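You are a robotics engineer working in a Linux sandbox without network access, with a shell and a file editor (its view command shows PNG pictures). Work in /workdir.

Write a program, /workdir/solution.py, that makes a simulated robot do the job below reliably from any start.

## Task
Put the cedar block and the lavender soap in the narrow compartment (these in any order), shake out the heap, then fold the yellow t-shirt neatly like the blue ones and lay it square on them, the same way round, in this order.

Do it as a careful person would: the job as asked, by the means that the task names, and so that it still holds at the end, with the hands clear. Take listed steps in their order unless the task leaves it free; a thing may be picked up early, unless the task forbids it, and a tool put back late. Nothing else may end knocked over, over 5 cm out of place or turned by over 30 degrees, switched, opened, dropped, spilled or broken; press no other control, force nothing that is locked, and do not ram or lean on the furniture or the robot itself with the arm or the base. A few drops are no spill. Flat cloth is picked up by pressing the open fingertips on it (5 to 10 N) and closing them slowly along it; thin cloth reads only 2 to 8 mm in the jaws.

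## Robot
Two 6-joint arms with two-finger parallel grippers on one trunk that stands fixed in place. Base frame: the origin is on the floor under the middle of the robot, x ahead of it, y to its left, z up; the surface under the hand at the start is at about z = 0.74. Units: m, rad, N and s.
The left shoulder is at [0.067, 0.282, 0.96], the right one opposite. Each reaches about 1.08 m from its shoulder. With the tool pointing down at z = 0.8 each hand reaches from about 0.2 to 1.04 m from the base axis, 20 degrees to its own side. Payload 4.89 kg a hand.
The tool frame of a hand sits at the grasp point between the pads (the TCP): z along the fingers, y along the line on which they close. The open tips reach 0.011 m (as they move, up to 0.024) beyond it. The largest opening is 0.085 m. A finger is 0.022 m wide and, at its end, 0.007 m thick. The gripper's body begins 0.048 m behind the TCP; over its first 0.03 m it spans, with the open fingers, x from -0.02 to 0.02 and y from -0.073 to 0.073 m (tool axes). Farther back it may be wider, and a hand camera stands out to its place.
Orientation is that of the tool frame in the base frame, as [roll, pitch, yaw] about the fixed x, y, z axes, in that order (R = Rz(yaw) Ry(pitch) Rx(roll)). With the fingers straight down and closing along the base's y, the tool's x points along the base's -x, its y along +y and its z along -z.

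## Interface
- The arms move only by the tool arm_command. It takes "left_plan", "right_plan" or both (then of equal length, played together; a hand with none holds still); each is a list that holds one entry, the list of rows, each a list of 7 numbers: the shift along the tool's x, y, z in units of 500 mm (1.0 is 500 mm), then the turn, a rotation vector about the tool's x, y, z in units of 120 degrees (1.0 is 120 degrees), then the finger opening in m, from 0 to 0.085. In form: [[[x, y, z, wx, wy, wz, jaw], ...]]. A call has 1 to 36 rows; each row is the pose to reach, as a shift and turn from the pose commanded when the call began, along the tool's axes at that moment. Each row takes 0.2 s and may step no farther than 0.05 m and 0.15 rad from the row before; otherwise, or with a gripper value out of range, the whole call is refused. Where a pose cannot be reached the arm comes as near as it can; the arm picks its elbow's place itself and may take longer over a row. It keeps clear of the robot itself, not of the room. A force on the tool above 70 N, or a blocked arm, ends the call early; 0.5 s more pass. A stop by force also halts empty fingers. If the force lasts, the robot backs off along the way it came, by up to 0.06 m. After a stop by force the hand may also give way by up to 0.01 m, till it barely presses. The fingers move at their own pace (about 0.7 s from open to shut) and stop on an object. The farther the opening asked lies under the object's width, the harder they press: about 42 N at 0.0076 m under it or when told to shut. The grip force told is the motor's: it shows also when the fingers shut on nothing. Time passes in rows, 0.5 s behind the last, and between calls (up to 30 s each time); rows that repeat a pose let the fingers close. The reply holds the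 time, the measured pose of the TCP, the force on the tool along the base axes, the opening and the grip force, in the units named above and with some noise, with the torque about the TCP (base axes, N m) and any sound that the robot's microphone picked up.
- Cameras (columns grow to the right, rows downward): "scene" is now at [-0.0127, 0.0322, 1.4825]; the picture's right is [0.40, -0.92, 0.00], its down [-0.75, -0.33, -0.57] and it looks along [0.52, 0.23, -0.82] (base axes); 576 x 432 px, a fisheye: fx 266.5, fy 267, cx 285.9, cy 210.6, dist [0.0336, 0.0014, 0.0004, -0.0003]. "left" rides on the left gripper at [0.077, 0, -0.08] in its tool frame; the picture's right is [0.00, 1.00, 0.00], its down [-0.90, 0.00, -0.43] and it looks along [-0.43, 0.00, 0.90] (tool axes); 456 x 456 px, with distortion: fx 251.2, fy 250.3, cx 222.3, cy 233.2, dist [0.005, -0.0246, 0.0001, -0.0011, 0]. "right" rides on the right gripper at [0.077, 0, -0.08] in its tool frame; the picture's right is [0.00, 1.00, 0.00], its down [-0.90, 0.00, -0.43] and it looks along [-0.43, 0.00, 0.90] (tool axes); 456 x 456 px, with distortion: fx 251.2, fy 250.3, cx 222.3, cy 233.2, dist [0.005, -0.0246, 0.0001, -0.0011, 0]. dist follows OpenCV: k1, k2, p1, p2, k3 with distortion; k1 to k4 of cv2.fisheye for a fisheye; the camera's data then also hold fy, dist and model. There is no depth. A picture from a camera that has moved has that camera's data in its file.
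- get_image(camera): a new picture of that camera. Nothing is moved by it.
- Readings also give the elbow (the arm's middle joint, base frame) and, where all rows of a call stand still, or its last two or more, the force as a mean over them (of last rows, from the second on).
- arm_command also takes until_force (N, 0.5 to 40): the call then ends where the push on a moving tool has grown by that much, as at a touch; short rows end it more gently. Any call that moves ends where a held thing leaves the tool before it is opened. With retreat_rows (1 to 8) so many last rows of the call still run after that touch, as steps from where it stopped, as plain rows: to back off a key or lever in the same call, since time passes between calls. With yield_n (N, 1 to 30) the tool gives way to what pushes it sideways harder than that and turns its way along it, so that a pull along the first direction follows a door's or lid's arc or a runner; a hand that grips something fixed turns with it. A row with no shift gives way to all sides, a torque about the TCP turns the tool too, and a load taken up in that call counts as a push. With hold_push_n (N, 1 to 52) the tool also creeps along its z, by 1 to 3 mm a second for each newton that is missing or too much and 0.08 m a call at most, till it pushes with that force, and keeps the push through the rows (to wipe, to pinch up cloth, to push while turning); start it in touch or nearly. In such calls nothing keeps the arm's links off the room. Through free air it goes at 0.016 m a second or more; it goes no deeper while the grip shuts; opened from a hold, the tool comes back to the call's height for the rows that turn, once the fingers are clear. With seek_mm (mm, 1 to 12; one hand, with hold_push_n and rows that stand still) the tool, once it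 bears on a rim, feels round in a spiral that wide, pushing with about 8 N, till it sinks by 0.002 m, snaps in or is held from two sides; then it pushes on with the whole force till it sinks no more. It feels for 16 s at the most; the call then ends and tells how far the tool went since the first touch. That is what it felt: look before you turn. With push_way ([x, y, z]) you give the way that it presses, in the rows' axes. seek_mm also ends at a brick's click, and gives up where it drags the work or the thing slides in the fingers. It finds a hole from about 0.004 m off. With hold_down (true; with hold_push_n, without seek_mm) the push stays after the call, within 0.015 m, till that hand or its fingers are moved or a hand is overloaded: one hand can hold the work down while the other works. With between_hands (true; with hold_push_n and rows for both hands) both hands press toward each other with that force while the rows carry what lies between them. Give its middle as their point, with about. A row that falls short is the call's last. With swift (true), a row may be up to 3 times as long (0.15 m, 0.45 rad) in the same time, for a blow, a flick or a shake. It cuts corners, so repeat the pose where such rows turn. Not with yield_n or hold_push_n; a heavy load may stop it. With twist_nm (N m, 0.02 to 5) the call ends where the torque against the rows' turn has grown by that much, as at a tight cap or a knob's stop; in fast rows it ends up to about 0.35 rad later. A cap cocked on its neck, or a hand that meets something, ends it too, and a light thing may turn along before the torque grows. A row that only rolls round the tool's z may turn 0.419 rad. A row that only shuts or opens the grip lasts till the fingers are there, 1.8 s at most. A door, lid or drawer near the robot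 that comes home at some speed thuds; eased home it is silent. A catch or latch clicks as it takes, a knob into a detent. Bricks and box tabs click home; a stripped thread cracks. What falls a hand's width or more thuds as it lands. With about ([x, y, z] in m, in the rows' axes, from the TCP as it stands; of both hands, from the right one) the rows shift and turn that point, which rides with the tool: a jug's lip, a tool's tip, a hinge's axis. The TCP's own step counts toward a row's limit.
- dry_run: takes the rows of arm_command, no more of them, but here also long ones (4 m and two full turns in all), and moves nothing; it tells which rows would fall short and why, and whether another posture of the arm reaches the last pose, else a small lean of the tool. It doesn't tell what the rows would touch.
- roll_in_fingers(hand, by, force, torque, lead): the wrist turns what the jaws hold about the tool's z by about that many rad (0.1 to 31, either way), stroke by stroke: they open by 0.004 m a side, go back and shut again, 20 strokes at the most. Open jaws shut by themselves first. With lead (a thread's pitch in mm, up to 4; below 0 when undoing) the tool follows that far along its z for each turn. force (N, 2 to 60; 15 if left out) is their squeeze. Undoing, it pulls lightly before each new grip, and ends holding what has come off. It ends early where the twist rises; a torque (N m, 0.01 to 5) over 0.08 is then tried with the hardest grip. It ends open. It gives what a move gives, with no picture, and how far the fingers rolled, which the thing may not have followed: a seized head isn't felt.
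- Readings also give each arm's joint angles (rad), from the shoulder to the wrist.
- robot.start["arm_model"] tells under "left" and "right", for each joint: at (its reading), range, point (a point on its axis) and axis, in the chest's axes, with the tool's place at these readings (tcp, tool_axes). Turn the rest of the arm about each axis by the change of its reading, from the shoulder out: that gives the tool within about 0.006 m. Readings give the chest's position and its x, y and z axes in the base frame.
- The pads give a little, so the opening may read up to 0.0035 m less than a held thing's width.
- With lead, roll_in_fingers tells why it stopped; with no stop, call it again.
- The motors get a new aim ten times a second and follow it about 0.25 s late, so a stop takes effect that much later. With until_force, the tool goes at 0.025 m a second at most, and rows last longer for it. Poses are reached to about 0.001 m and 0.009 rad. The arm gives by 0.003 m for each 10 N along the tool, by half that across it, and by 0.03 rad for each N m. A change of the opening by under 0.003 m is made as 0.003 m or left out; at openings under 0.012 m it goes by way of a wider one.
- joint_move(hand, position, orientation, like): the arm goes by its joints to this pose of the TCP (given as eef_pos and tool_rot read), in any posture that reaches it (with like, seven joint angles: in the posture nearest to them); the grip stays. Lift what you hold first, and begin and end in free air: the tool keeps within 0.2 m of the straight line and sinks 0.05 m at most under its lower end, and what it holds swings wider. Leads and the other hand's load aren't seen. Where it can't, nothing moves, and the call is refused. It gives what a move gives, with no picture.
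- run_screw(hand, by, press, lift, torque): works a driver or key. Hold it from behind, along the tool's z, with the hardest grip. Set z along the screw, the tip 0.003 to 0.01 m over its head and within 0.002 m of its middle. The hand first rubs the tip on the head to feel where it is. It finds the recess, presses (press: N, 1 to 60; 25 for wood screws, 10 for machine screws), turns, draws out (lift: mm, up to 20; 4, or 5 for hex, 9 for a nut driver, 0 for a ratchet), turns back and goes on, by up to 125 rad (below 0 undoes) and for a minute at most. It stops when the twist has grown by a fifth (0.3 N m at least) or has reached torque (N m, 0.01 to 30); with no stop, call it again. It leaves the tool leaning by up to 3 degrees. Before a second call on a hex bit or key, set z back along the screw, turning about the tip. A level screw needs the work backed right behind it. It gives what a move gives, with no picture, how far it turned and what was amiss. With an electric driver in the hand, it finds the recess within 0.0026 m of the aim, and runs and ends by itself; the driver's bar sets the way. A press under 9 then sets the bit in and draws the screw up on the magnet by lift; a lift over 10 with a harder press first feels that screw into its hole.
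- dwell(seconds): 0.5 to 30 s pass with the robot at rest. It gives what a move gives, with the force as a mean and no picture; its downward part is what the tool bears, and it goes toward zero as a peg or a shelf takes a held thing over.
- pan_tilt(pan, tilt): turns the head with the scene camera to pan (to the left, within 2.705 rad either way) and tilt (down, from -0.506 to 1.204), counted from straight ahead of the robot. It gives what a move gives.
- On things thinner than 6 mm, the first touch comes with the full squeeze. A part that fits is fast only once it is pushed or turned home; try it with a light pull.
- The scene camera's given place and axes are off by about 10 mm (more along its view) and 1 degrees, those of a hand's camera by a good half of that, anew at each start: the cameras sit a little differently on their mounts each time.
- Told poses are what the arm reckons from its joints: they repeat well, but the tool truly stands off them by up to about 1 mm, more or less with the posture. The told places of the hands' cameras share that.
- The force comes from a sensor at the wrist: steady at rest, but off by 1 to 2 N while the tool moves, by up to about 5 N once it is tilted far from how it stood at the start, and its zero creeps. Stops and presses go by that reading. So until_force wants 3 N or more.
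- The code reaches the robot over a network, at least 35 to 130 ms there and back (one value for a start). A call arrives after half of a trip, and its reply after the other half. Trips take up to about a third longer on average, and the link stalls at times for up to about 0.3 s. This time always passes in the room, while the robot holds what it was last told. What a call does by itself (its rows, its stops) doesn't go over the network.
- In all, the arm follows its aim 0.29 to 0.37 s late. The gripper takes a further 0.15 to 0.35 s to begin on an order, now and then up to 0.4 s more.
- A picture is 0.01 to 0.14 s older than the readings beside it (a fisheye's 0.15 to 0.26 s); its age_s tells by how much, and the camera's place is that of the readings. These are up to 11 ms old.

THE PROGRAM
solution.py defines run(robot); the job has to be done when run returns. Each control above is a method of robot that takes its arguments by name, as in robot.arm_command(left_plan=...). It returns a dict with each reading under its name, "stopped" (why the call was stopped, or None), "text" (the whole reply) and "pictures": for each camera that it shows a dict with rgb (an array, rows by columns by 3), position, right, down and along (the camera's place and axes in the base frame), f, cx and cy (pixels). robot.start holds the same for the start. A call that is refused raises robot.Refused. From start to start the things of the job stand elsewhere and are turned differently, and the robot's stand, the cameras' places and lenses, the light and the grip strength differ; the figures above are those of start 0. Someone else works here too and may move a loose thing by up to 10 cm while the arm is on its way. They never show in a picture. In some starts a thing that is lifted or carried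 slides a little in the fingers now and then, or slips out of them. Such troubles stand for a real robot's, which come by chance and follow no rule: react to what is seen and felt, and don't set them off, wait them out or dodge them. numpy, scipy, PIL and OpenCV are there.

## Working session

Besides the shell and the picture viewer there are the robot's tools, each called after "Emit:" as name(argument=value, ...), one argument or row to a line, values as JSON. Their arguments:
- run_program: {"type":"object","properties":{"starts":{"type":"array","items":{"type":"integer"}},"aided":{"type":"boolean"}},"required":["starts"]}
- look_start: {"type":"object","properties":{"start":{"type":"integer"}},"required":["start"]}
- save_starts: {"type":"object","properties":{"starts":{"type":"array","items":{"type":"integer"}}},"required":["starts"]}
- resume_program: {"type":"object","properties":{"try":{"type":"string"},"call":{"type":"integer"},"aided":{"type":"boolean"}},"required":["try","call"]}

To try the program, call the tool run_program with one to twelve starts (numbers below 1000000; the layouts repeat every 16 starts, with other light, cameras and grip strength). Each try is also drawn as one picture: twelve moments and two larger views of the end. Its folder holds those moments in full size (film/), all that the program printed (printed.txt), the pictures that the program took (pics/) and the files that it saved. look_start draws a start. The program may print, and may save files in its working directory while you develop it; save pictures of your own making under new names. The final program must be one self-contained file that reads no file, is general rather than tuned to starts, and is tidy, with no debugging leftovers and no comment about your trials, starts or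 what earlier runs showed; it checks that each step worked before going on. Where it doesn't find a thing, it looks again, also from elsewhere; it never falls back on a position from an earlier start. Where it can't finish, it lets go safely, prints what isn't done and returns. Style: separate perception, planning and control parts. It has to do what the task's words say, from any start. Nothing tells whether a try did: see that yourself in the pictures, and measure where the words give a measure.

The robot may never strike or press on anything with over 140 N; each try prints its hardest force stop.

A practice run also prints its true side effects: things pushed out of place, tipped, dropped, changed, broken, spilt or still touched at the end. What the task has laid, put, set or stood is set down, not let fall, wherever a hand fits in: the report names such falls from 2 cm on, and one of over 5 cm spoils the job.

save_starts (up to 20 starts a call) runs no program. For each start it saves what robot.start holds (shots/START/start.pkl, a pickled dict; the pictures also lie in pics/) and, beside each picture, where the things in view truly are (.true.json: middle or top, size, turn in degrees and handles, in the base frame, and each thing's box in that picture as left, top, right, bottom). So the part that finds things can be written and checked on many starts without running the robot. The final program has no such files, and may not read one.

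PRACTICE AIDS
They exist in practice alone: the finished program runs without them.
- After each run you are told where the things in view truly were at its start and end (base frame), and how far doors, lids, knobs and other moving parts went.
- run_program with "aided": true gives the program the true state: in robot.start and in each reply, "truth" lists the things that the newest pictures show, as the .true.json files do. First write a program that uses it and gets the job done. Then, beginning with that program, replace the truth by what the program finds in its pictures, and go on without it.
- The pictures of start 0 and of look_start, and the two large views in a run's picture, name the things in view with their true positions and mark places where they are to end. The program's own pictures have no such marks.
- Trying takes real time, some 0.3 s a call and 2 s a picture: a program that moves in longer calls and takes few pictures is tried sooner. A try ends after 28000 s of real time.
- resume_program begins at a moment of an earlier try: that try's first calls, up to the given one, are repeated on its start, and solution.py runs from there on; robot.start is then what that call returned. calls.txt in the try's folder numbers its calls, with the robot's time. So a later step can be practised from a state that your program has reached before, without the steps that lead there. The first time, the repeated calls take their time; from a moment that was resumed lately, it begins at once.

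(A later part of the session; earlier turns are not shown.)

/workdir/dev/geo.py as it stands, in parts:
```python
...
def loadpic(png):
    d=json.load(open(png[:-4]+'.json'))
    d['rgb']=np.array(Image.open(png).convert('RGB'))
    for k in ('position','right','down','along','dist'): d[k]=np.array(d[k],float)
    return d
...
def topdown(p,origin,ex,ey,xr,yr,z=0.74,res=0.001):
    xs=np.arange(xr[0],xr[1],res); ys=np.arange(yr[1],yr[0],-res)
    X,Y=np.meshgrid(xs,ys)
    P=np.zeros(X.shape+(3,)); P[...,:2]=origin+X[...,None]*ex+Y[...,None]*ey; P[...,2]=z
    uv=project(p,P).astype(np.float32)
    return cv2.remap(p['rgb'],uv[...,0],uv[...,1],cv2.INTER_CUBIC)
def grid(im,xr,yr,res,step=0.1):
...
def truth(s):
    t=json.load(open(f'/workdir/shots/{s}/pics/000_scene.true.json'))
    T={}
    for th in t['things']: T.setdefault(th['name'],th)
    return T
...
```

View /workdir/pics/top.png

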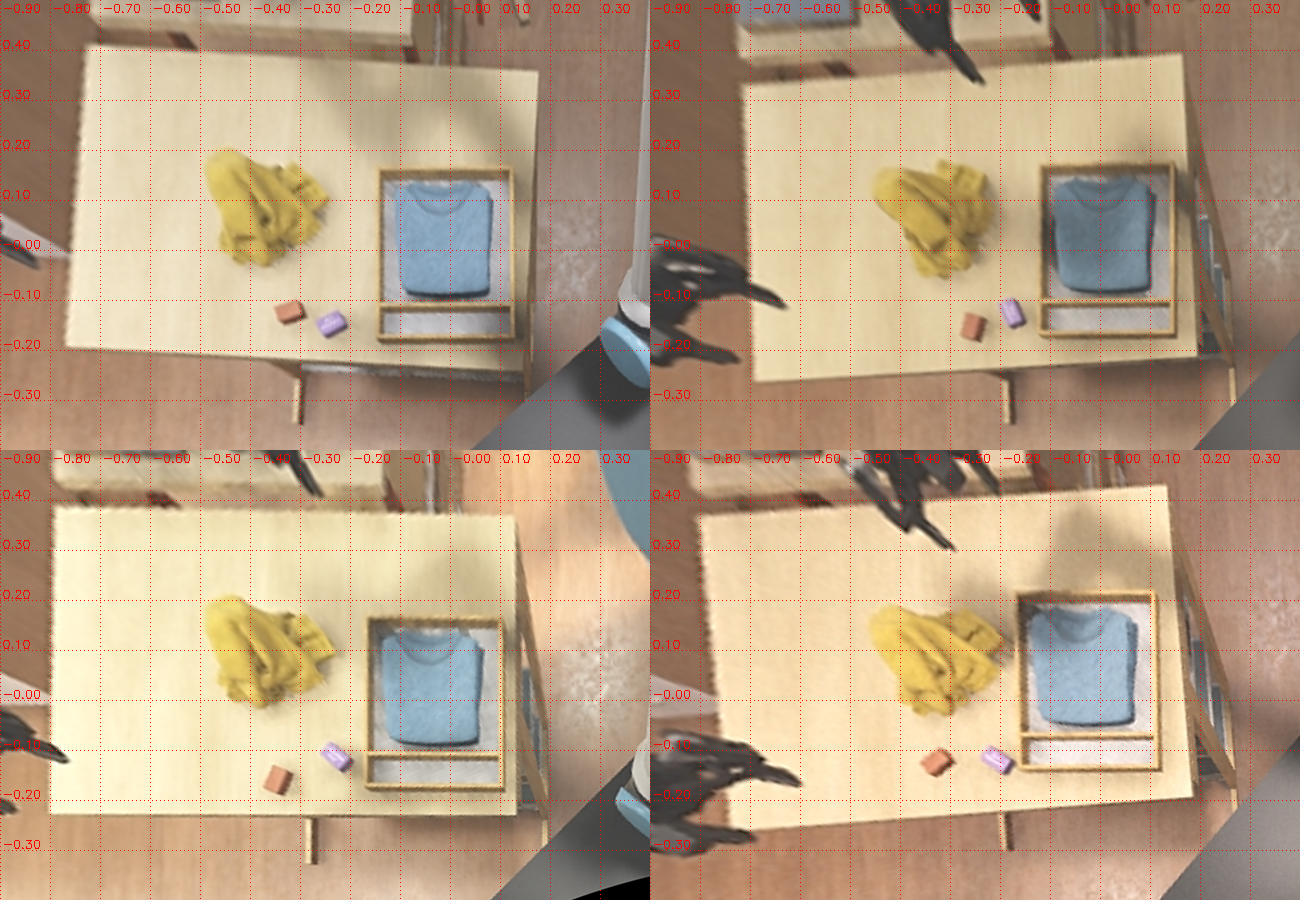

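```bash
cd /workdir && cat > dev/lib0.py <<'EOF'
import time
import numpy as np, cv2
from scipy.spatial.transform import Rotation as Rot, Slerp
np.set_printoptions(precision=3, suppress=True, linewidth=160)
HANDS=('left','right')
BASE={'left':np.array([0.06,0.42,0.96]),'right':np.array([0.06,-0.42,0.96])}
def unit(v):
    v=np.asarray(v,float); return v/np.linalg.norm(v)
def tool(yaw=0.0,tilt=0.0):
    """fingers down; the camera lies behind, against the heading yaw; tilt swings the fingertips toward the heading"""
    return (Rot.from_euler('z',yaw)*Rot.from_euler('y',-tilt)).as_matrix()@np.diag([-1.,1,-1])
def frame(z,x):
    z=unit(z); x=unit(np.asarray(x,float)-np.dot(x,z)*z); return np.stack([x,np.cross(z,x),z],1)
class Bot:
    def __init__(s,robot):
        s.r=robot; s.st=dict(robot.start); s.jaw={h:min(0.085,s.st[h+'_finger_gap']) for h in HANDS}
        for h in HANDS:
            if s.st[h+'_finger_force']>5: s.jaw[h]=0.0
        s.t0=time.time()
    def note(s,rep):
        s.st.update(rep); return rep
    def pose(s,h):
        return np.array(s.st[h+'_eef_pos']),Rot.from_euler('xyz',s.st[h+'_tool_rot']).as_matrix()
    def show(s,tag=''):
        print(f"[{tag}] t={s.st['clock']:.1f} real={time.time()-s.t0:.0f}",*[f"{h[0]}:{np.array(s.st[h+'_eef_pos'])} F{np.array(s.st[h+'_wrist_force'])} gap {s.st[h+'_finger_gap']:.4f} {s.st[h+'_finger_force']:.0f}N" for h in HANDS],s.st.get('stopped'),flush=True)
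    def rows(s,h,track):
        p0,R0=s.pose(h)
        return [[*map(float,R0.T@(p-p0)/0.5),*map(float,Rot.from_matrix(R0.T@R).as_rotvec()/np.radians(120)),float(j)] for p,R,j in track]
    def play(s,tracks,**o):
        n=max(len(t) for t in tracks.values())
        tracks={h:t+[t[-1]]*(n-len(t)) for h,t in tracks.items()}
        for i in range(0,n,36):
            rep=s.note(s.r.arm_command(**{h+'_plan':[s.rows(h,t[i:i+36])] for h,t in tracks.items()},**o))
            for h,t in tracks.items(): s.jaw[h]=t[i:i+36][-1][2]
            if rep['stopped']: print('STOP',rep['stopped']); break
        return rep
    def path(s,legs,step=0.045,turn=0.135):
        """legs: list of {hand:(p,R,jaw)} with optional 'step'/'n'"""
        hs=[h for h in HANDS if any(h in l for l in legs)]
        cur={h:(*s.pose(h),s.jaw[h]) for h in hs}; tr={h:[] for h in hs}
        for l in legs:
            nxt={}
            for h in hs:
                g=tuple(l.get(h,()))+(None,)*3
                nxt[h]=tuple(cur[h][k] if g[k] is None else (np.array(g[k],float) if k<2 else g[k]) for k in range(3))
            rv={h:Rot.from_matrix(cur[h][1].T@nxt[h][1]).as_rotvec() for h in hs}
            n=max([l.get('n',1)]+[int(np.ceil(max(np.linalg.norm(nxt[h][0]-cur[h][0])/l.get('step',step),np.linalg.norm(rv[h])/turn)-1e-6)) for h in hs])
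            for i in range(1,n+1):
                f=i/n
                for h in hs:
                    a,b=cur[h],nxt[h]
                    tr[h].append((a[0]+f*(b[0]-a[0]),a[1]@Rot.from_rotvec(f*rv[h]).as_matrix(),a[2]+f*(b[2]-a[2])))
            cur=nxt
        return tr
    def go(s,*legs,step=0.045,turn=0.135,**o):
        return s.play(s.path(legs,step,turn),**o)
    def pic(s,cam):
        rep=s.note(s.r.get_image(camera=cam)); return rep['pictures'][cam]
    def head(s,pan,tilt): return s.note(s.r.pan_tilt(pan=pan,tilt=tilt))
def things(rep):
    T={}
    for th in rep.get('truth',[]): T.setdefault(th['name'],th)
    return T
EOF
cat > dev/e1.py <<'EOF'
def run(robot):
    b=Bot(robot)
    print(robot.start.keys()); print(robot.start['truth'])
    T=things(robot.start); y=T['yellow t-shirt']; c=np.array(y['centre'])
    b.show('start')
    rep=b.go({'left':([c[0]+0.0,c[1],1.0],tool(-0.4,-0.2)),'right':([0.5,-0.45,1.05],)}); b.show('above'); print(rep['text'], rep.keys(), list(rep['pictures']))
    b.pic('left'); b.show('pic')
    rep=b.head(0.05,0.8); print(rep['text']); b.show('head')
    b.pic('scene'); b.show('pic')
    b.go({'left':([c[0]+0.02,c[1],0.92],tool(-0.4,-0.3))}); b.show('above')
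    b.pic('left')
    b.go({'left':([c[0]+0.0,c[1],0.9],tool(-0.4,0.0))},{'left':([c[0],c[1],0.81],)}); b.show('down')
    b.pic('left')
    b.go({'left':(None,None,0.0),'n':6},{'left':(),'n':3}); b.show('shut')
    b.pic('left')
    b.go({'left':([c[0]-0.05,c[1],1.05],)},{'left':([0.65,0.1,1.25],)},{'right':([0.55,-0.3,1.05],frame([0.2,1,0.3],[0,0,1]) if 0 else tool(0.0,0))}); b.show('lift')
    b.pic('scene'); print(b.st['truth'])
    b.head(0.05,0.5); b.pic('scene'); b.show('end')
EOF
cat dev/lib0.py dev/e1.py > solution.py
```

```text
(no output)
```

Emit:
run_program(
  starts=[0],
  aided=true,
)

```text
start 0: the program ran to its end; ended at 39 s after 14 calls; force stops 0; side effects: ct tee is still touched; picture: runs/003_start0/film.png
truly, at the start (base frame, m): cedar block middle [0.618, 0.112, 0.75], turned 67.0 degrees; narrow compartment top [0.392, -0.102, 0.745], turned -132.0 degrees; lavender soap middle [0.545, 0.067, 0.75], turned 77.0 degrees; yellow t-shirt middle [0.794, 0.017, 0.772], its own corners (two of the hem, then the upper outer ends) [[0.736, 0.072, 0.741], [0.792, 0.025, 0.741], [0.755, -0.086, 0.741], [0.812, 0.11, 0.741]], the middle of its top edge [0.834, -0.059, 0.745], 21% lying open; folded blue t-shirt middle [0.514, -0.208, 0.776], turned -131.0 degrees; folded blue t-shirt middle [0.52, -0.217, 0.755], turned -132.0 degrees; wardrobe tray middle [0.493, -0.192, 0.755], turned -132.0 degrees; battery pack middle [1.007, -0.418, 0.807], turned -42.0 degrees
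truly, at the end (base frame, m): cedar block middle [0.618, 0.112, 0.75], turned 67.0 degrees; narrow compartment top [0.392, -0.102, 0.745], turned -132.0 degrees; lavender soap middle [0.545, 0.067, 0.75], turned 77.0 degrees; yellow t-shirt middle [0.641, 0.108, 1.157], its own corners (two of the hem, then the upper outer ends) [[0.575, 0.114, 1.098], [0.617, 0.109, 1.141], [0.653, 0.053, 1.07], [0.581, 0.154, 1.001]], the middle of its top edge [0.724, 0.069, 1.083], 13% lying open; folded blue t-shirt middle [0.514, -0.208, 0.776], turned -131.0 degrees; folded blue t-shirt middle [0.52, -0.217, 0.755], turned -132.0 degrees; wardrobe tray middle [0.493, -0.192, 0.755], turned -132.0 degrees
 [-3.141, 0.002, -3.14]
right_wrist_force: [0.5, 0.7, -0.9]
right_ft_torque: [-0.1, 0.08, 0.0]
right_finger_gap: 0.0851
right_finger_force: 0.1
right_joint angles: [-0.377, -0.147, 0.0, 1.946, 1.799, 1.571, -0.377]
right_elbow: [0.005, -0.3911, 1.3801]
chest position: [0.0001, -0.0001, 0.9598]
chest axes: [[1.0, 0.0, 0.0], [0.0, 1.0, 0.0], [0.0, 0.0, 1.0]]
head pan, tilt: [0.051, 0.798]
[head] t=3.9 real=4 l:[0.786 0.031 1.002] F[0.5 0.1 0. ] gap 0.0851 0N r:[ 0.5  -0.45  1.05] F[ 0.5  0.7 -0.9] gap 0.0851 0N None
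[pic] t=3.9 real=6 l:[0.786 0.031 1.002] F[0.5 0.1 0. ] gap 0.0851 0N r:[ 0.5  -0.45  1.05] F[ 0.5  0.7 -0.9] gap 0.0851 0N None
[above] t=4.9 real=6 l:[0.788 0.03  0.991] F[ 1.1  0.  -0.3] gap 0.0851 0N r:[ 0.5  -0.45  1.05] F[ 0.  -0.3 -0.3] gap 0.0851 0N None
[down] t=6.8 real=10 l:[0.793 0.017 0.811] F[ 0.3  0.3 -0.3] gap 0.0851 0N r:[ 0.499 -0.45   1.05 ] F[-0.4  0.4  0.1] gap 0.0851 0N None
[shut] t=34.0 real=144 l:[0.793 0.016 0.81 ] F[-0.4 -0.6  0.4] gap 0.0077 16N r:[ 0.5  -0.45  1.05] F[-0.6  0.5  0.4] gap 0.0851 0N None
[lift] t=38.0 real=168 l:[0.649 0.1   1.249] F[ 0.   0.4 -0.8] gap 0.0073 17N r:[ 0.55 -0.3   1.05] F[-0.6  1.  -0.9] gap 0.0851 0N None
[{'name': 'cedar block', 'centre': [0.618, 0.112, 0.75], 'size': [0.05, 0.032, 0.02], 'yaw': 67.0, 'tilt': 0, 'foot_top_z': [0.74, 0.76]}, {'name': 'narrow compartment', 'top': [0.392, -0.102, 0.745], 'size': [0.25, 0.052], 'yaw': -132.0}, {'name': 'lavender soap', 'centre': [0.545, 0.067, 0.75], 'size': [0.052, 0.034, 0.02], 'yaw': 77.0, 'tilt': 0, 'foot_top_z': [0.74, 0.76]}, {'name': 'yellow t-shirt', 'centre': [0.641, 0.108, 1.157], 'corners': [[0.665, 0.166, 1.025], [0.543, 0.141, 1.09], [0.581, 0.052, 1.158], [0.723, 0.058, 1.096]], 'top_z': 1.276, 'own_corners': [[0.575, 0.113, 1.098], [0.616, 0.109, 1.141], [0.654, 0.054, 1.07], [0.579, 0.148, 1.001]], 'lies_open': 0.12, 'neck': [0.724, 0.072, 1.083]}, {'name': 'folded blue t-shirt', 'centre': [0.514, -0.208, 0.776], 'size': [0.189, 0.229, 0.021], 'yaw': -131.0, 'tilt': 0, 'foot_top_z': [0.766, 0.787]}, {'name': 'folded blue t-shirt', 'centre': [0.52, -0.217, 0.755], 'size': [0.189, 0.229, 0.021], 'yaw': -132.0, 'tilt': 0, 'foot_top_z': [0.743, 0.767]}, {'name': 'wardrobe tray', 'centre': [0.493, -0.192, 0.755], 'size': [0.27, 0.34, 0.03], 'yaw': -132.0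, 'tilt': 0, 'foot_top_z': [0.74, 0.77]}]
[end] t=39.4 real=178 l:[0.649 0.1   1.249] F[ 0.   0.3 -1. ] gap 0.0073 16N r:[ 0.55 -0.3   1.05] F[-0.7  1.1 -0.6] gap 0.0851 0N None
```

```bash
cd /workdir/runs/003_start0; ls . pics film; cat calls.txt; head -c 6000 printed.txt | tail -c 4500
```

```text
.:
calls.txt
film
film.png
pics
printed.txt
solution.py

film:
00_0s.png
01_0s.png
02_4s.png
03_4s.png
04_34s.png
05_34s.png
06_38s.png
07_38s.png
08_39s.png
09_39s.png
10_39s.png
11_39s.png

pics:
000_left.json
000_left.png
000_right.json
000_right.png
000_scene.json
000_scene.png
002_left.json
002_left.png
004_scene.json
004_scene.png
006_left.json
006_left.png
008_left.json
008_left.png
011_left.json
011_left.png
013_scene.json
013_scene.png
015_scene.json
015_scene.png
1 2.5 s arm_command
2 2.6 s get_image
3 3.9 s pan_tilt
4 4.0 s get_image
5 4.9 s arm_command
6 5.0 s get_image
7 6.8 s arm_command
8 6.9 s get_image
9 34.0 s arm_command
10 34.1 s get_image
11 38.0 s arm_command
12 38.1 s get_image
13 39.4 s pan_tilt
14 39.4 s get_image
.192, 0.755], 'size': [0.27, 0.34, 0.03], 'yaw': -132.0, 'tilt': 0, 'foot_top_z': [0.74, 0.77]}, {'name': 'battery pack', 'centre': [1.007, -0.418, 0.807], 'size': [0.052, 0.051, 0.053], 'yaw': -42.0, 'tilt': 90, 'foot_top_z': [0.781, 0.832]}]
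[start] t=0.0 real=0 l:[0.623 0.317 1.049] F[0. 0. 0.] gap 0.0851 0N r:[ 0.678 -0.318  1.018] F[0. 0. 0.] gap 0.0851 0N None
[above] t=2.5 real=2 l:[0.786 0.03  1.001] F[ 0.6 -0.2  0.1] gap 0.0851 0N r:[ 0.499 -0.45   1.05 ] F[ 0.5  0.5 -1. ] gap 0.0851 0N None
clock: 2.5
left_eef_pos: [0.7858, 0.0301, 1.0014]
left_tool_rot: [-3.14, -0.185, 2.759]
left_wrist_force: [0.6, -0.2, 0.1]
left_ft_torque: [0.04, 0.1, 0.0]
left_finger_gap: 0.0851
left_finger_force: 0.0
left_joint angles: [0.332, 1.143, 0.0, 0.113, 1.072, 1.58, -0.049]
left_elbow: [0.4228, 0.2871, 1.1359]
left hand out of reach, approached as far as the arm can: row 8 (row 8: joint 3 at its end (1 is at the shoulder); short by 0.016 m and 0.017 rad)
right_eef_pos: [0.4995, -0.4496, 1.0501]
right_tool_rot: [-3.141, 0.002, -3.142]
right_wrist_force: [0.5, 0.5, -1.0]
right_ft_torque: [-0.06, 0.09, 0.0]
right_finger_gap: 0.0851
right_finger_force: 0.0
right_joint angles: [-0.377, -0.148, 0.0, 1.946, 1.799, 1.569, -0.377]
right_elbow: [0.0041, -0.3909, 1.3801]
left joints allow a turn about the tool's z of: [2.967, -2.967]
right joints allow a turn about the tool's z of: [3.316, -2.618]
chest position: [-0.0, -0.0001, 0.9598]
chest axes: [[1.0, -0.0002, 0.0001], [0.0002, 1.0, -0.0001], [-0.0001, 0.0001, 1.0]]
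head pan, tilt: [0.414, 0.969] dict_keys(['stopped', 'text', 'clock', 'left_eef_pos', 'left_tool_rot', 'left_wrist_force', 'left_ft_torque', 'left_finger_gap', 'left_finger_force', 'left_joint angles', 'left_elbow', 'left hand out of reach, approached as far as the arm can', 'right_eef_pos', 'right_tool_rot', 'right_wrist_force', 'right_ft_torque', 'right_finger_gap', 'right_finger_force', 'right_joint angles', 'right_elbow', "left joints allow a turn about the tool's z of", "right joints allow a turn about the tool's z of", 'chest position', 'chest axes', 'head pan, tilt', 'truth', 'pictures']) []
[pic] t=2.5 real=3 l:[0.786 0.03  1.001] F[ 0.6 -0.2  0.1] gap 0.0851 0N r:[ 0.499 -0.45   1.05 ] F[ 0.5  0.5 -1. ] gap 0.0851 0N None
clock: 3.9
left_eef_pos: [0.786, 0.0306, 1.0015]
left_tool_rot: [-3.14, -0.185, 2.759]
left_wrist_force: [0.5, 0.1, 0.0]
left_ft_torque: [0.0, 0.08, 0.01]
left_finger_gap: 0.0851
left_finger_force: 0.1
left_joint angles: [0.332, 1.141, 0.0, 0.113, 1.072, 1.578, -0.049]
left_elbow: [0.423, 0.2879, 1.1369]
right_eef_pos: [0.4997, -0.4497, 1.05]
right_tool_rot: [-3.141, 0.002, -3.14]
right_wrist_force: [0.5, 0.7, -0.9]
right_ft_torque: [-0.1, 0.08, 0.0]
right_finger_gap: 0.0851
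right_finger_force: 0.1
right_joint angles: [-0.377, -0.147, 0.0, 1.946, 1.799, 1.571, -0.377]
right_elbow: [0.005, -0.3911, 1.3801]
chest position: [0.0001, -0.0001, 0.9598]
chest axes: [[1.0, 0.0, 0.0], [0.0, 1.0, 0.0], [0.0, 0.0, 1.0]]
head pan, tilt: [0.051, 0.798]
[head] t=3.9 real=4 l:[0.786 0.031 1.002] F[0.5 0.1 0. ] gap 0.0851 0N r:[ 0.5  -0.45  1.05] F[ 0.5  0.7 -0.9] gap 0.0851 0N None
[pic] t=3.9 real=6 l:[0.786 0.031 1.002] F[0.5 0.1 0. ] gap 0.0851 0N r:[ 0.5  -0.45  1.05] F[ 0.5  0.7 -0.9] gap 0.0851 0N None
[above] t=4.9 real=6 l:[0.788 0.03  0.991] F[ 1.1  0.  -0.3] gap 0.0851 0N r:[ 0.5  -0.45  1.05] F[ 0.  -0.3 -0.3] gap 0.0851 0N None
[down] t=6.8 real=10 l:[0.793 0.017 0.811] F[ 0.3  0.3 -0.3] gap 0.0851 0N r:[ 0.499 -0.45   1.05 ] F[-0.4  0.4  0.1] gap 0.0851 0N None
[shut] t=34.0 real=144 l:[0.793 0.016 0.81 ] F[-0.4 -0.6  0.4] gap 0.0077 16N r:[ 0.5  -0.45  1.05] F[-0.6  0.5  0.4] gap 0.0851 0N None
[lift] t=38.0 real=168 l:[0.649 0.1   1.249] F[ 0.   0.4 -0.8] gap 0.0073 17N r:[ 0.55 -0.3   1.05] F[-0.6  1.  -0.9] gap 0.0851 0N None
[{'name': 'cedar block', 'centre': [0.618, 0.112, 0.75], 'size': [0.05, 0.032, 0.02], 'yaw': 67.0, 'tilt': 0, 'foot_top_z': [0.74, 0.76]}, {'name': 'narrow compartment', 'top': [0.392, -0.102, 0.745], 'size': [0.25, 0.052], 'yaw': -132.0}, {'name': 'lavender soap', 'centre': [0.545, 0.067, 0.75], 'size': [0.052, 0.034, 0.02], 'yaw': 77.0, 'tilt': 0, 'foot_top_z': [0.74, 0.76]}, {'name': 'yellow t-shirt', 'centre': [0.641, 0.108, 1.157], 'corners': [[0.665, 0.166, 1.025], [0.543, 0.141, 1.09], [0.581, 0.052, 1.158], [0.723, 0.058, 1.096]], 'top_z': 1.276, 'own_corners': [[0.575, 0.113, 1.098], [0.616, 0.109, 1.141], [0.654, 0.054, 1.07], [0.579, 0.148, 1.001]], 'lies_open
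```

View /workdir/runs/003_start0/film.png

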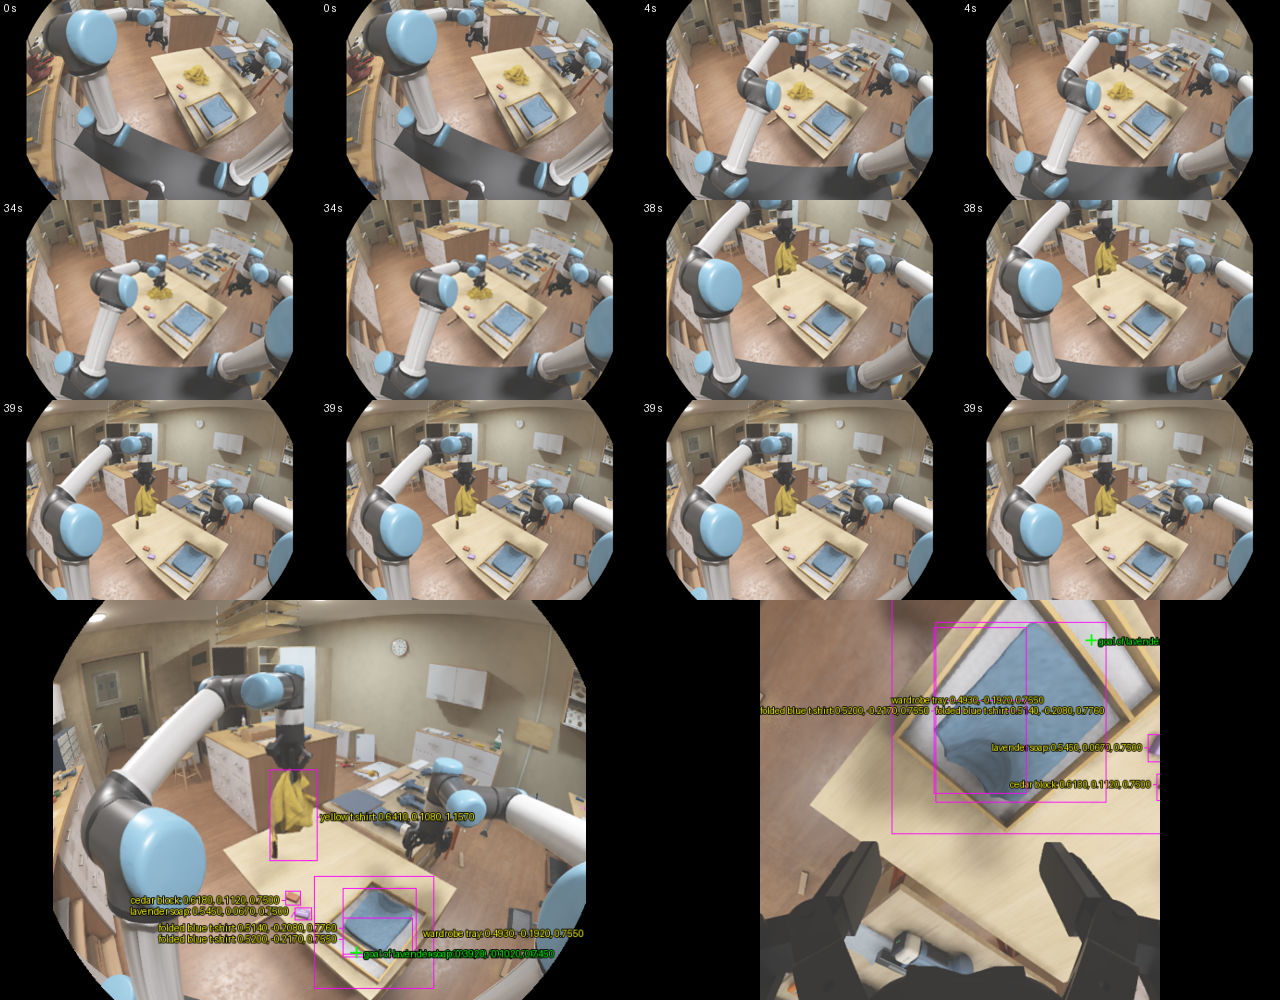

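```bash
cd /workdir && cat > dev/sheet.py <<'EOF'
import sys,glob
from PIL import Image,ImageDraw
def sheet(files,out='/workdir/pics/s.png',cols=3,size=456):
    rows=(len(files)+cols-1)//cols
    im=Image.new('RGB',(cols*size,rows*size)); d=ImageDraw.Draw(im)
    for i,f in enumerate(files):
        a=Image.open(f).convert('RGB'); k=size/max(a.size); a=a.resize((int(a.width*k),int(a.height*k)),Image.LANCZOS)
        im.paste(a,(size*(i%cols),size*(i//cols))); d.text((size*(i%cols)+3,size*(i//cols)+3),f.split('/')[-1],fill=(255,0,0))
    im.save(out)
if __name__=='__main__':
    a=sys.argv[1:]; cols=3; size=456
    if a[0].isdigit(): cols=int(a.pop(0))
    if a[0].isdigit(): size=int(a.pop(0))
    sheet(a,cols=cols,size=size)
EOF
cd runs/003_start0/pics; python3 -c "
from PIL import Image
Image.open('015_scene.png').crop((170,130,330,290)).resize((640,640),Image.LANCZOS).save('/workdir/pics/c.png')"; python3 /workdir/dev/sheet.py 2 640 002_left.png 008_left.png 011_left.png /workdir/pics/c.png
```

```text
(no output)
```

View /workdir/pics/s.png

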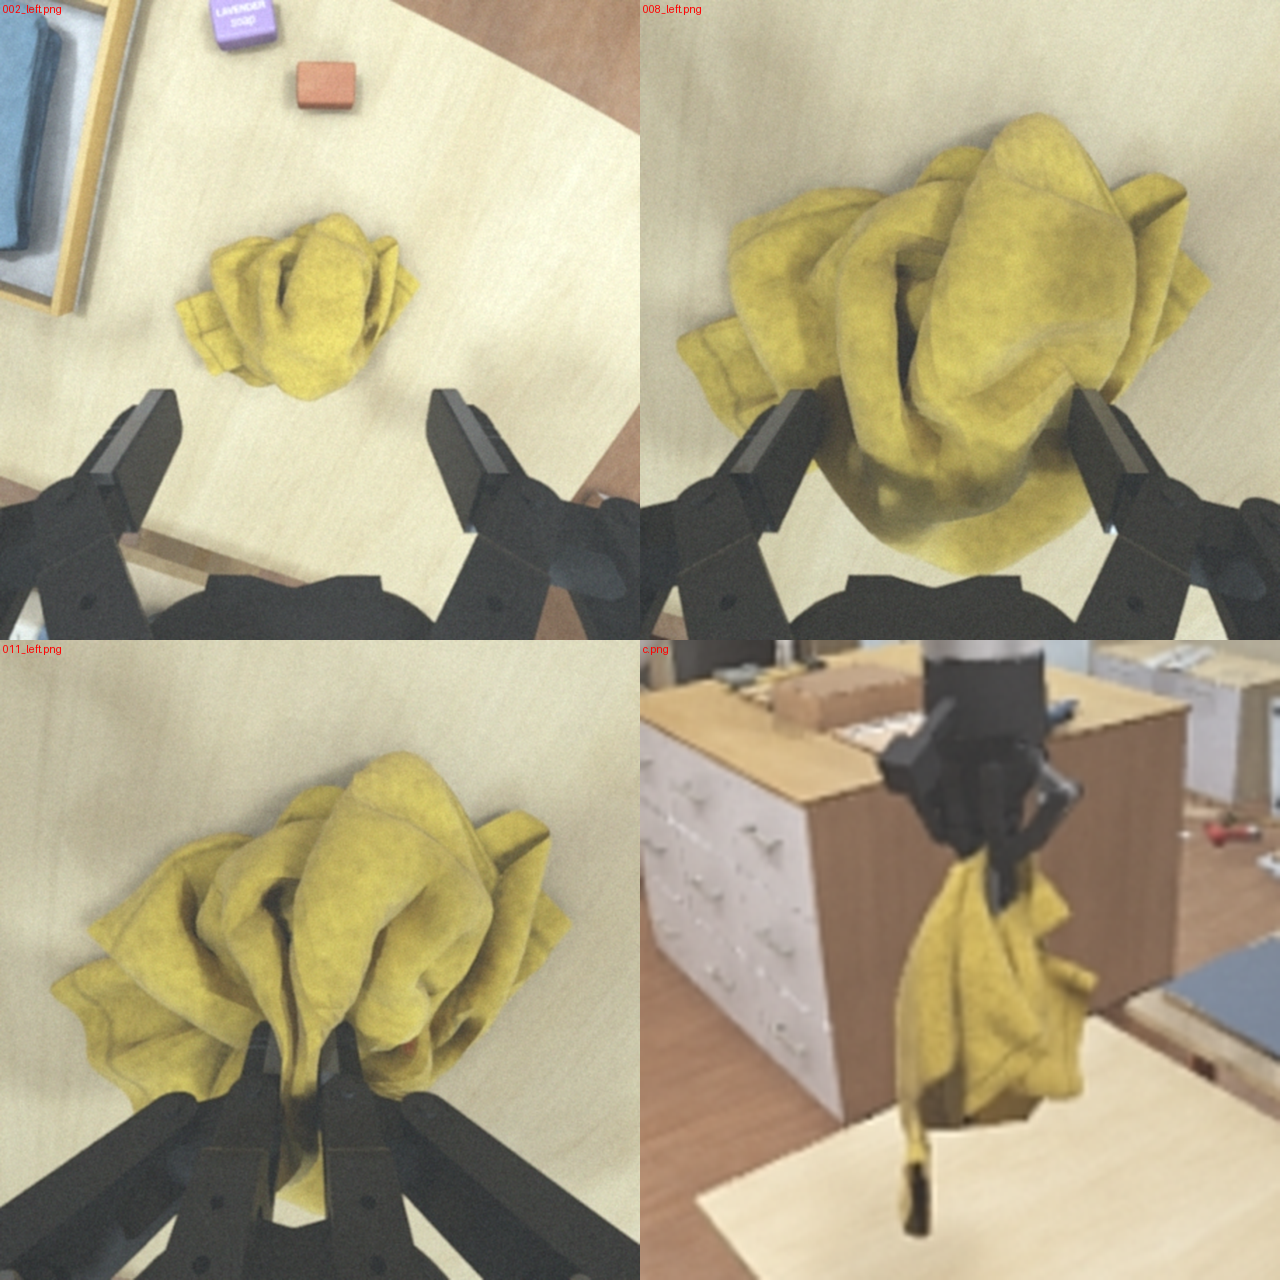

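```bash
cd /workdir/dev && cat > t2.py <<'EOF'
from geo import *
y=truth(0)['yellow t-shirt']
ims=[]
for f in ['002_left','008_left']:
    p=loadpic(f'/workdir/runs/003_start0/pics/{f}.png')
    o=np.array([0.79,0.015]); xr=yr=(-0.16,0.16); res=0.0005
    im=grid(topdown(p,o,np.array([0,-1.]),np.array([1.,0]),xr,yr,z=0.743,res=res),xr,yr,res,0.05)
    for n,q in zip(['h0','h1','s2','s3','neck'],y['own_corners']+[y['neck']]):
        d=np.array(q[:2])-o; c=(int((-d[1]-xr[0])/res),int((yr[1]-d[0])/res))
        cv2.circle(im,c,4,(0,0,255),-1); cv2.putText(im,n,c,0,0.6,(0,0,255),2)
    ims.append(im)
Image.fromarray(np.hstack(ims)).save('/workdir/pics/s.png')
EOF
python3 t2.py
```

```text
(no output)
```

View /workdir/pics/s.png

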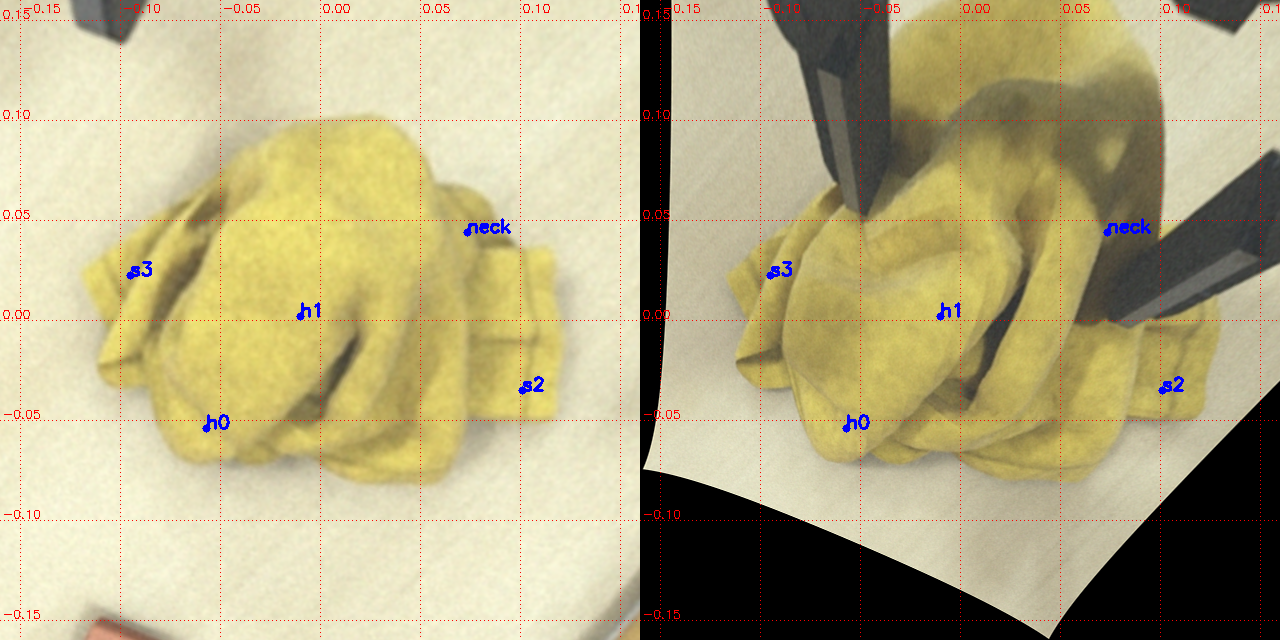

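```bash
cd /workdir && cat > dev/e2.py <<'EOF'
def pinch(b,h,p,R,op=0.04,push=6):
    b.go({h:([p[0],p[1],0.775],R,op)}); b.show('pre'); b.pic(h)
    rep=b.go({h:([p[0],p[1],0.745],R,op)},step=0.005,until_force=4); b.show('touch')
    rep=b.go({h:(None,None,0.0)},hold_push_n=push); b.show('shut'); print([l for l in rep['text'].split('\n') if not l.startswith(('left_','right_','chest','head'))])
    b.pic(h)
def run(robot):
    b=Bot(robot)
    T=things(robot.start); y=T['yellow t-shirt']; c=np.array(y['centre'])
    sr,sl=np.array(y['own_corners'][2]),np.array(y['own_corners'][3])
    d=unit((sl-sr)[:2]); a=np.arctan2(d[1],d[0])
    RL=tool(a+np.pi+0.2,0.0); RR=tool(a+0.2,0.0)
    sl=sl+np.r_[d*0.006,0]; sr=sr+np.r_[d[1]*0.015,-d[0]*0.015,0]
    b.head(0.05,0.75)
    b.go({'left':([sl[0],sl[1],0.88],RL,0.03),'right':([sr[0],sr[1]-0.05,0.88],RR,0.04)}); b.show('above')
    pinch(b,'left',sl,RL,0.03); pinch(b,'right',sr,RR,0.04)
    RL,RR=tool(-np.pi/2),tool(np.pi/2)
    b.go({'left':(sl+[0,0,0.1],),'right':(sr+[0,0,0.1],)},{'left':([0.7,0.25,1.25],RL),'right':([0.7,-0.05,1.25],RR)}); b.show('lift'); b.pic('scene'); print(things(b.st)['yellow t-shirt'])
    for w in (0.19,0.21,0.23):
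        b.go({'left':([0.7,0.1+w,1.25],RL),'right':([0.7,0.1-w,1.25],RR)},step=0.02); b.show('wide')
        print(things(b.st).get('yellow t-shirt'))
    b.head(0.05,0.5); b.pic('scene')
EOF
cat dev/lib0.py dev/e2.py > solution.py
```

```text
(no output)
```

Emit:
run_program(
  starts=[0,7],
  aided=true,
)

```text
start 0: the program ran to its end; ended at 28 s after 19 calls; force stops 0; side effects: ct tee is still touched; picture: runs/004_start0/film.png
truly, at the start (base frame, m): cedar block middle [0.618, 0.112, 0.75], turned 67.0 degrees; narrow compartment top [0.392, -0.102, 0.745], turned -132.0 degrees; lavender soap middle [0.545, 0.067, 0.75], turned 77.0 degrees; yellow t-shirt middle [0.794, 0.017, 0.772], its own corners (two of the hem, then the upper outer ends) [[0.736, 0.072, 0.741], [0.792, 0.025, 0.741], [0.755, -0.086, 0.741], [0.812, 0.11, 0.741]], the middle of its top edge [0.834, -0.059, 0.745], 21% lying open; folded blue t-shirt middle [0.514, -0.208, 0.776], turned -131.0 degrees; folded blue t-shirt middle [0.52, -0.217, 0.755], turned -132.0 degrees; wardrobe tray middle [0.493, -0.192, 0.755], turned -132.0 degrees; battery pack middle [1.007, -0.418, 0.807], turned -42.0 degrees
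truly, at the end (base frame, m): cedar block middle [0.618, 0.112, 0.75], turned 67.0 degrees; narrow compartment top [0.392, -0.102, 0.745], turned -132.0 degrees; lavender soap middle [0.545, 0.067, 0.75], turned 77.0 degrees; yellow t-shirt middle [0.696, 0.113, 1.153], its own corners (two of the hem, then the upper outer ends) [[0.672, 0.246, 0.97], [0.677, -0.032, 0.979], [0.699, -0.124, 1.225], [0.701, 0.329, 1.213]], the middle of its top edge [0.717, 0.104, 1.128], 15% lying open
truly, parts that move: cordless stapler trigger slides from 0 (shut) to 7 (open) mm: -0 at the start, -0 to -0 on the way, -0 at the end
ded pose now lies on the row's line, as far along as the tool got
[touch] t=16.2 real=94 l:[0.815 0.116 0.769] F[0.4 0.2 2.2] gap 0.0028 16N r:[ 0.77  -0.09   0.765] F[-0.6  0.3  1.4] gap 0.0399 0N stopped in row 4 (right hand): the force on the tool changed by as much as was asked; the commanded pose now lies on the row's line, as far along as the tool got
[shut] t=19.1 real=115 l:[0.815 0.116 0.769] F[ 0.5 -0.1  1.9] gap 0.0028 16N r:[ 0.77  -0.09   0.766] F[-1.6  0.5  6. ] gap 0.0038 42N None
['clock: 19.1', "right joints allow a turn about the tool's z of: [4.189, -1.745]"]
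[lift] t=22.7 real=150 l:[0.7   0.251 1.248] F[ 0.1 -0.2 -0.4] gap 0.0028 15N r:[ 0.698 -0.051  1.245] F[-0.4  1.4 -0.2] gap 0.0038 42N None
{'name': 'yellow t-shirt', 'centre': [0.694, 0.114, 1.116], 'corners': [[0.736, 0.238, 1.159], [0.68, 0.263, 0.949], [0.672, -0.044, 1.21], [0.699, -0.06, 1.22]], 'top_z': 1.238, 'own_corners': [[0.69, 0.265, 0.95], [0.697, -0.03, 0.954], [0.697, -0.047, 1.22], [0.705, 0.253, 1.212]], 'lies_open': 0.18, 'neck': [0.721, 0.101, 1.075]}
[wide] t=23.9 real=163 l:[0.7  0.29 1.25] F[ 0.3 -0.6 -0.5] gap 0.0028 15N r:[ 0.701 -0.089  1.252] F[-0.6  1.7  0. ] gap 0.0038 42N None
{'name': 'yellow t-shirt', 'centre': [0.697, 0.114, 1.132], 'corners': [[0.701, 0.309, 1.231], [0.681, 0.295, 1.192], [0.695, -0.099, 1.215], [0.702, -0.098, 1.226]], 'top_z': 1.244, 'own_corners': [[0.671, 0.257, 0.949], [0.693, -0.039, 0.961], [0.701, -0.084, 1.226], [0.705, 0.292, 1.213]], 'lies_open': 0.17, 'neck': [0.713, 0.108, 1.102]}
[wide] t=25.1 real=173 l:[0.7  0.31 1.25] F[ 0.1 -1.4 -0.2] gap 0.0028 14N r:[ 0.7  -0.11  1.25] F[-0.5  2.  -0.9] gap 0.0038 42N None
{'name': 'yellow t-shirt', 'centre': [0.696, 0.115, 1.142], 'corners': [[0.701, 0.33, 1.232], [0.701, 0.33, 1.232], [0.694, -0.119, 1.214], [0.701, -0.119, 1.224]], 'top_z': 1.243, 'own_corners': [[0.675, 0.252, 0.955], [0.691, -0.043, 0.967], [0.7, -0.105, 1.224], [0.704, 0.312, 1.213]], 'lies_open': 0.14, 'neck': [0.709, 0.11, 1.111]}
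[wide] t=26.2 real=181 l:[0.7   0.329 1.25 ] F[-0.2 -5.3 -0.2] gap 0.0028 15N r:[ 0.7   -0.129  1.251] F[-0.1  5.8 -0.3] gap 0.0038 42N None
{'name': 'yellow t-shirt', 'centre': [0.696, 0.113, 1.153], 'corners': [[0.701, 0.348, 1.232], [0.695, 0.342, 1.222], [0.692, -0.139, 1.215], [0.7, -0.138, 1.225]], 'top_z': 1.245, 'own_corners': [[0.673, 0.246, 0.97], [0.676, -0.032, 0.979], [0.699, -0.124, 1.225], [0.701, 0.329, 1.213]], 'lies_open': 0.15, 'neck': [0.716, 0.103, 1.128]}

start 7: the program ran to its end; ended at 30 s after 19 calls; force stops 0; side effects: ct tee is still touched; picture: runs/004_start7/film.png
truly, at the start (base frame, m): cedar block middle [0.658, 0.113, 0.75], turned -138.0 degrees; narrow compartment top [0.474, -0.116, 0.745], turned -136.0 degrees; lavender soap middle [0.56, 0.048, 0.75], turned 157.0 degrees; yellow t-shirt middle [0.84, -0.05, 0.772], its own corners (two of the hem, then the upper outer ends) [[0.797, 0.017, 0.741], [0.84, -0.042, 0.741], [0.778, -0.142, 0.741], [0.88, 0.036, 0.741]], the middle of its top edge [0.861, -0.134, 0.745], 21% lying open; folded blue t-shirt middle [0.589, -0.23, 0.776], turned -135.0 degrees; folded blue t-shirt middle [0.591, -0.239, 0.755], turned -136.0 degrees; wardrobe tray middle [0.569, -0.212, 0.755], turned -136.0 degrees
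truly, at the end (base frame, m): cedar block middle [0.658, 0.113, 0.75], turned -138.0 degrees; narrow compartment top [0.474, -0.116, 0.745], turned -136.0 degrees; lavender soap middle [0.56, 0.048, 0.75], turned 157.0 degrees; yellow t-shirt middle [0.696, 0.089, 1.134], its own corners (two of the hem, then the upper outer ends) [[0.691, 0.213, 0.929], [0.695, -0.086, 0.962], [0.699, -0.124, 1.225], [0.697, 0.328, 1.216]], the middle of its top edge [0.722, 0.091, 1.125], 16% lying open
; the commanded pose now lies on the row's line, as far along as the tool got
[touch] t=17.2 real=106 l:[0.883 0.041 0.769] F[0.2 0.  2.5] gap 0.0032 4N r:[ 0.791 -0.149  0.765] F[0.4 0.  1.3] gap 0.0407 0N stopped in row 5 (right hand): the force on the tool changed by as much as was asked; the commanded pose now lies on the row's line, as far along as the tool got
[shut] t=19.8 real=127 l:[0.883 0.041 0.769] F[0.2 0.  2. ] gap 0.0032 4N r:[ 0.792 -0.149  0.766] F[-1.2 -0.4  5.9] gap 0.0043 22N None
['clock: 19.8', "right joints allow a turn about the tool's z of: [4.014, -1.92]"]
[lift] t=24.1 real=158 l:[0.701 0.248 1.249] F[-0.5  0.2 -0.3] gap 0.0032 4N r:[ 0.697 -0.049  1.245] F[ 0.3  0.3 -0.3] gap 0.0043 22N None
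{'name': 'yellow t-shirt', 'centre': [0.693, 0.11, 1.106], 'corners': [[0.736, 0.235, 1.169], [0.687, 0.267, 1.186], [0.671, -0.047, 1.199], [0.698, -0.059, 1.22]], 'top_z': 1.243, 'own_corners': [[0.695, 0.257, 0.939], [0.675, -0.039, 0.949], [0.696, -0.044, 1.22], [0.702, 0.249, 1.21]], 'lies_open': 0.18, 'neck': [0.721, 0.092, 1.064]}
[wide] t=26.5 real=173 l:[0.7  0.29 1.25] F[ 0.  -0.6 -0.4] gap 0.0032 4N r:[ 0.701 -0.089  1.251] F[-0.1  0.5  0. ] gap 0.0043 22N None
{'name': 'yellow t-shirt', 'centre': [0.695, 0.11, 1.126], 'corners': [[0.701, 0.308, 1.226], [0.681, 0.297, 1.181], [0.681, -0.084, 1.21], [0.702, -0.099, 1.225]], 'top_z': 1.248, 'own_corners': [[0.675, 0.252, 0.941], [0.692, -0.047, 0.957], [0.7, -0.084, 1.225], [0.7, 0.29, 1.212]], 'lies_open': 0.17, 'neck': [0.715, 0.097, 1.095]}
[wide] t=27.7 real=181 l:[0.7  0.31 1.25] F[ 0.2 -0.6 -0.4] gap 0.0032 4N r:[ 0.7   -0.111  1.249] F[ 0.1 -0.1 -0.8] gap 0.0043 21N None
{'name': 'yellow t-shirt', 'centre': [0.697, 0.089, 1.115], 'corners': [[0.705, 0.324, 1.217], [0.701, 0.328, 1.227], [0.693, -0.12, 1.221], [0.701, -0.12, 1.224]], 'top_z': 1.246, 'own_corners': [[0.698, 0.214, 0.908], [0.684, -0.089, 0.951], [0.699, -0.105, 1.224], [0.698, 0.313, 1.212]], 'lies_open': 0.16, 'neck': [0.723, 0.087, 1.101]}
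[wide] t=28.7 real=186 l:[0.699 0.33  1.251] F[-0.4 -1.3 -0.4] gap 0.0032 4N r:[ 0.7   -0.13   1.251] F[ 0.4  1.1 -0.3] gap 0.0043 22N None
{'name': 'yellow t-shirt', 'centre': [0.696, 0.088, 1.134], 'corners': [[0.7, 0.348, 1.227], [0.7, 0.348, 1.227], [0.693, -0.139, 1.223], [0.701, -0.14, 1.225]], 'top_z': 1.248, 'own_corners': [[0.689, 0.212, 0.929], [0.695, -0.086, 0.962], [0.699, -0.125, 1.226], [0.696, 0.328, 1.216]], 'lies_open': 0.16, 'neck': [0.72, 0.091, 1.124]}
```

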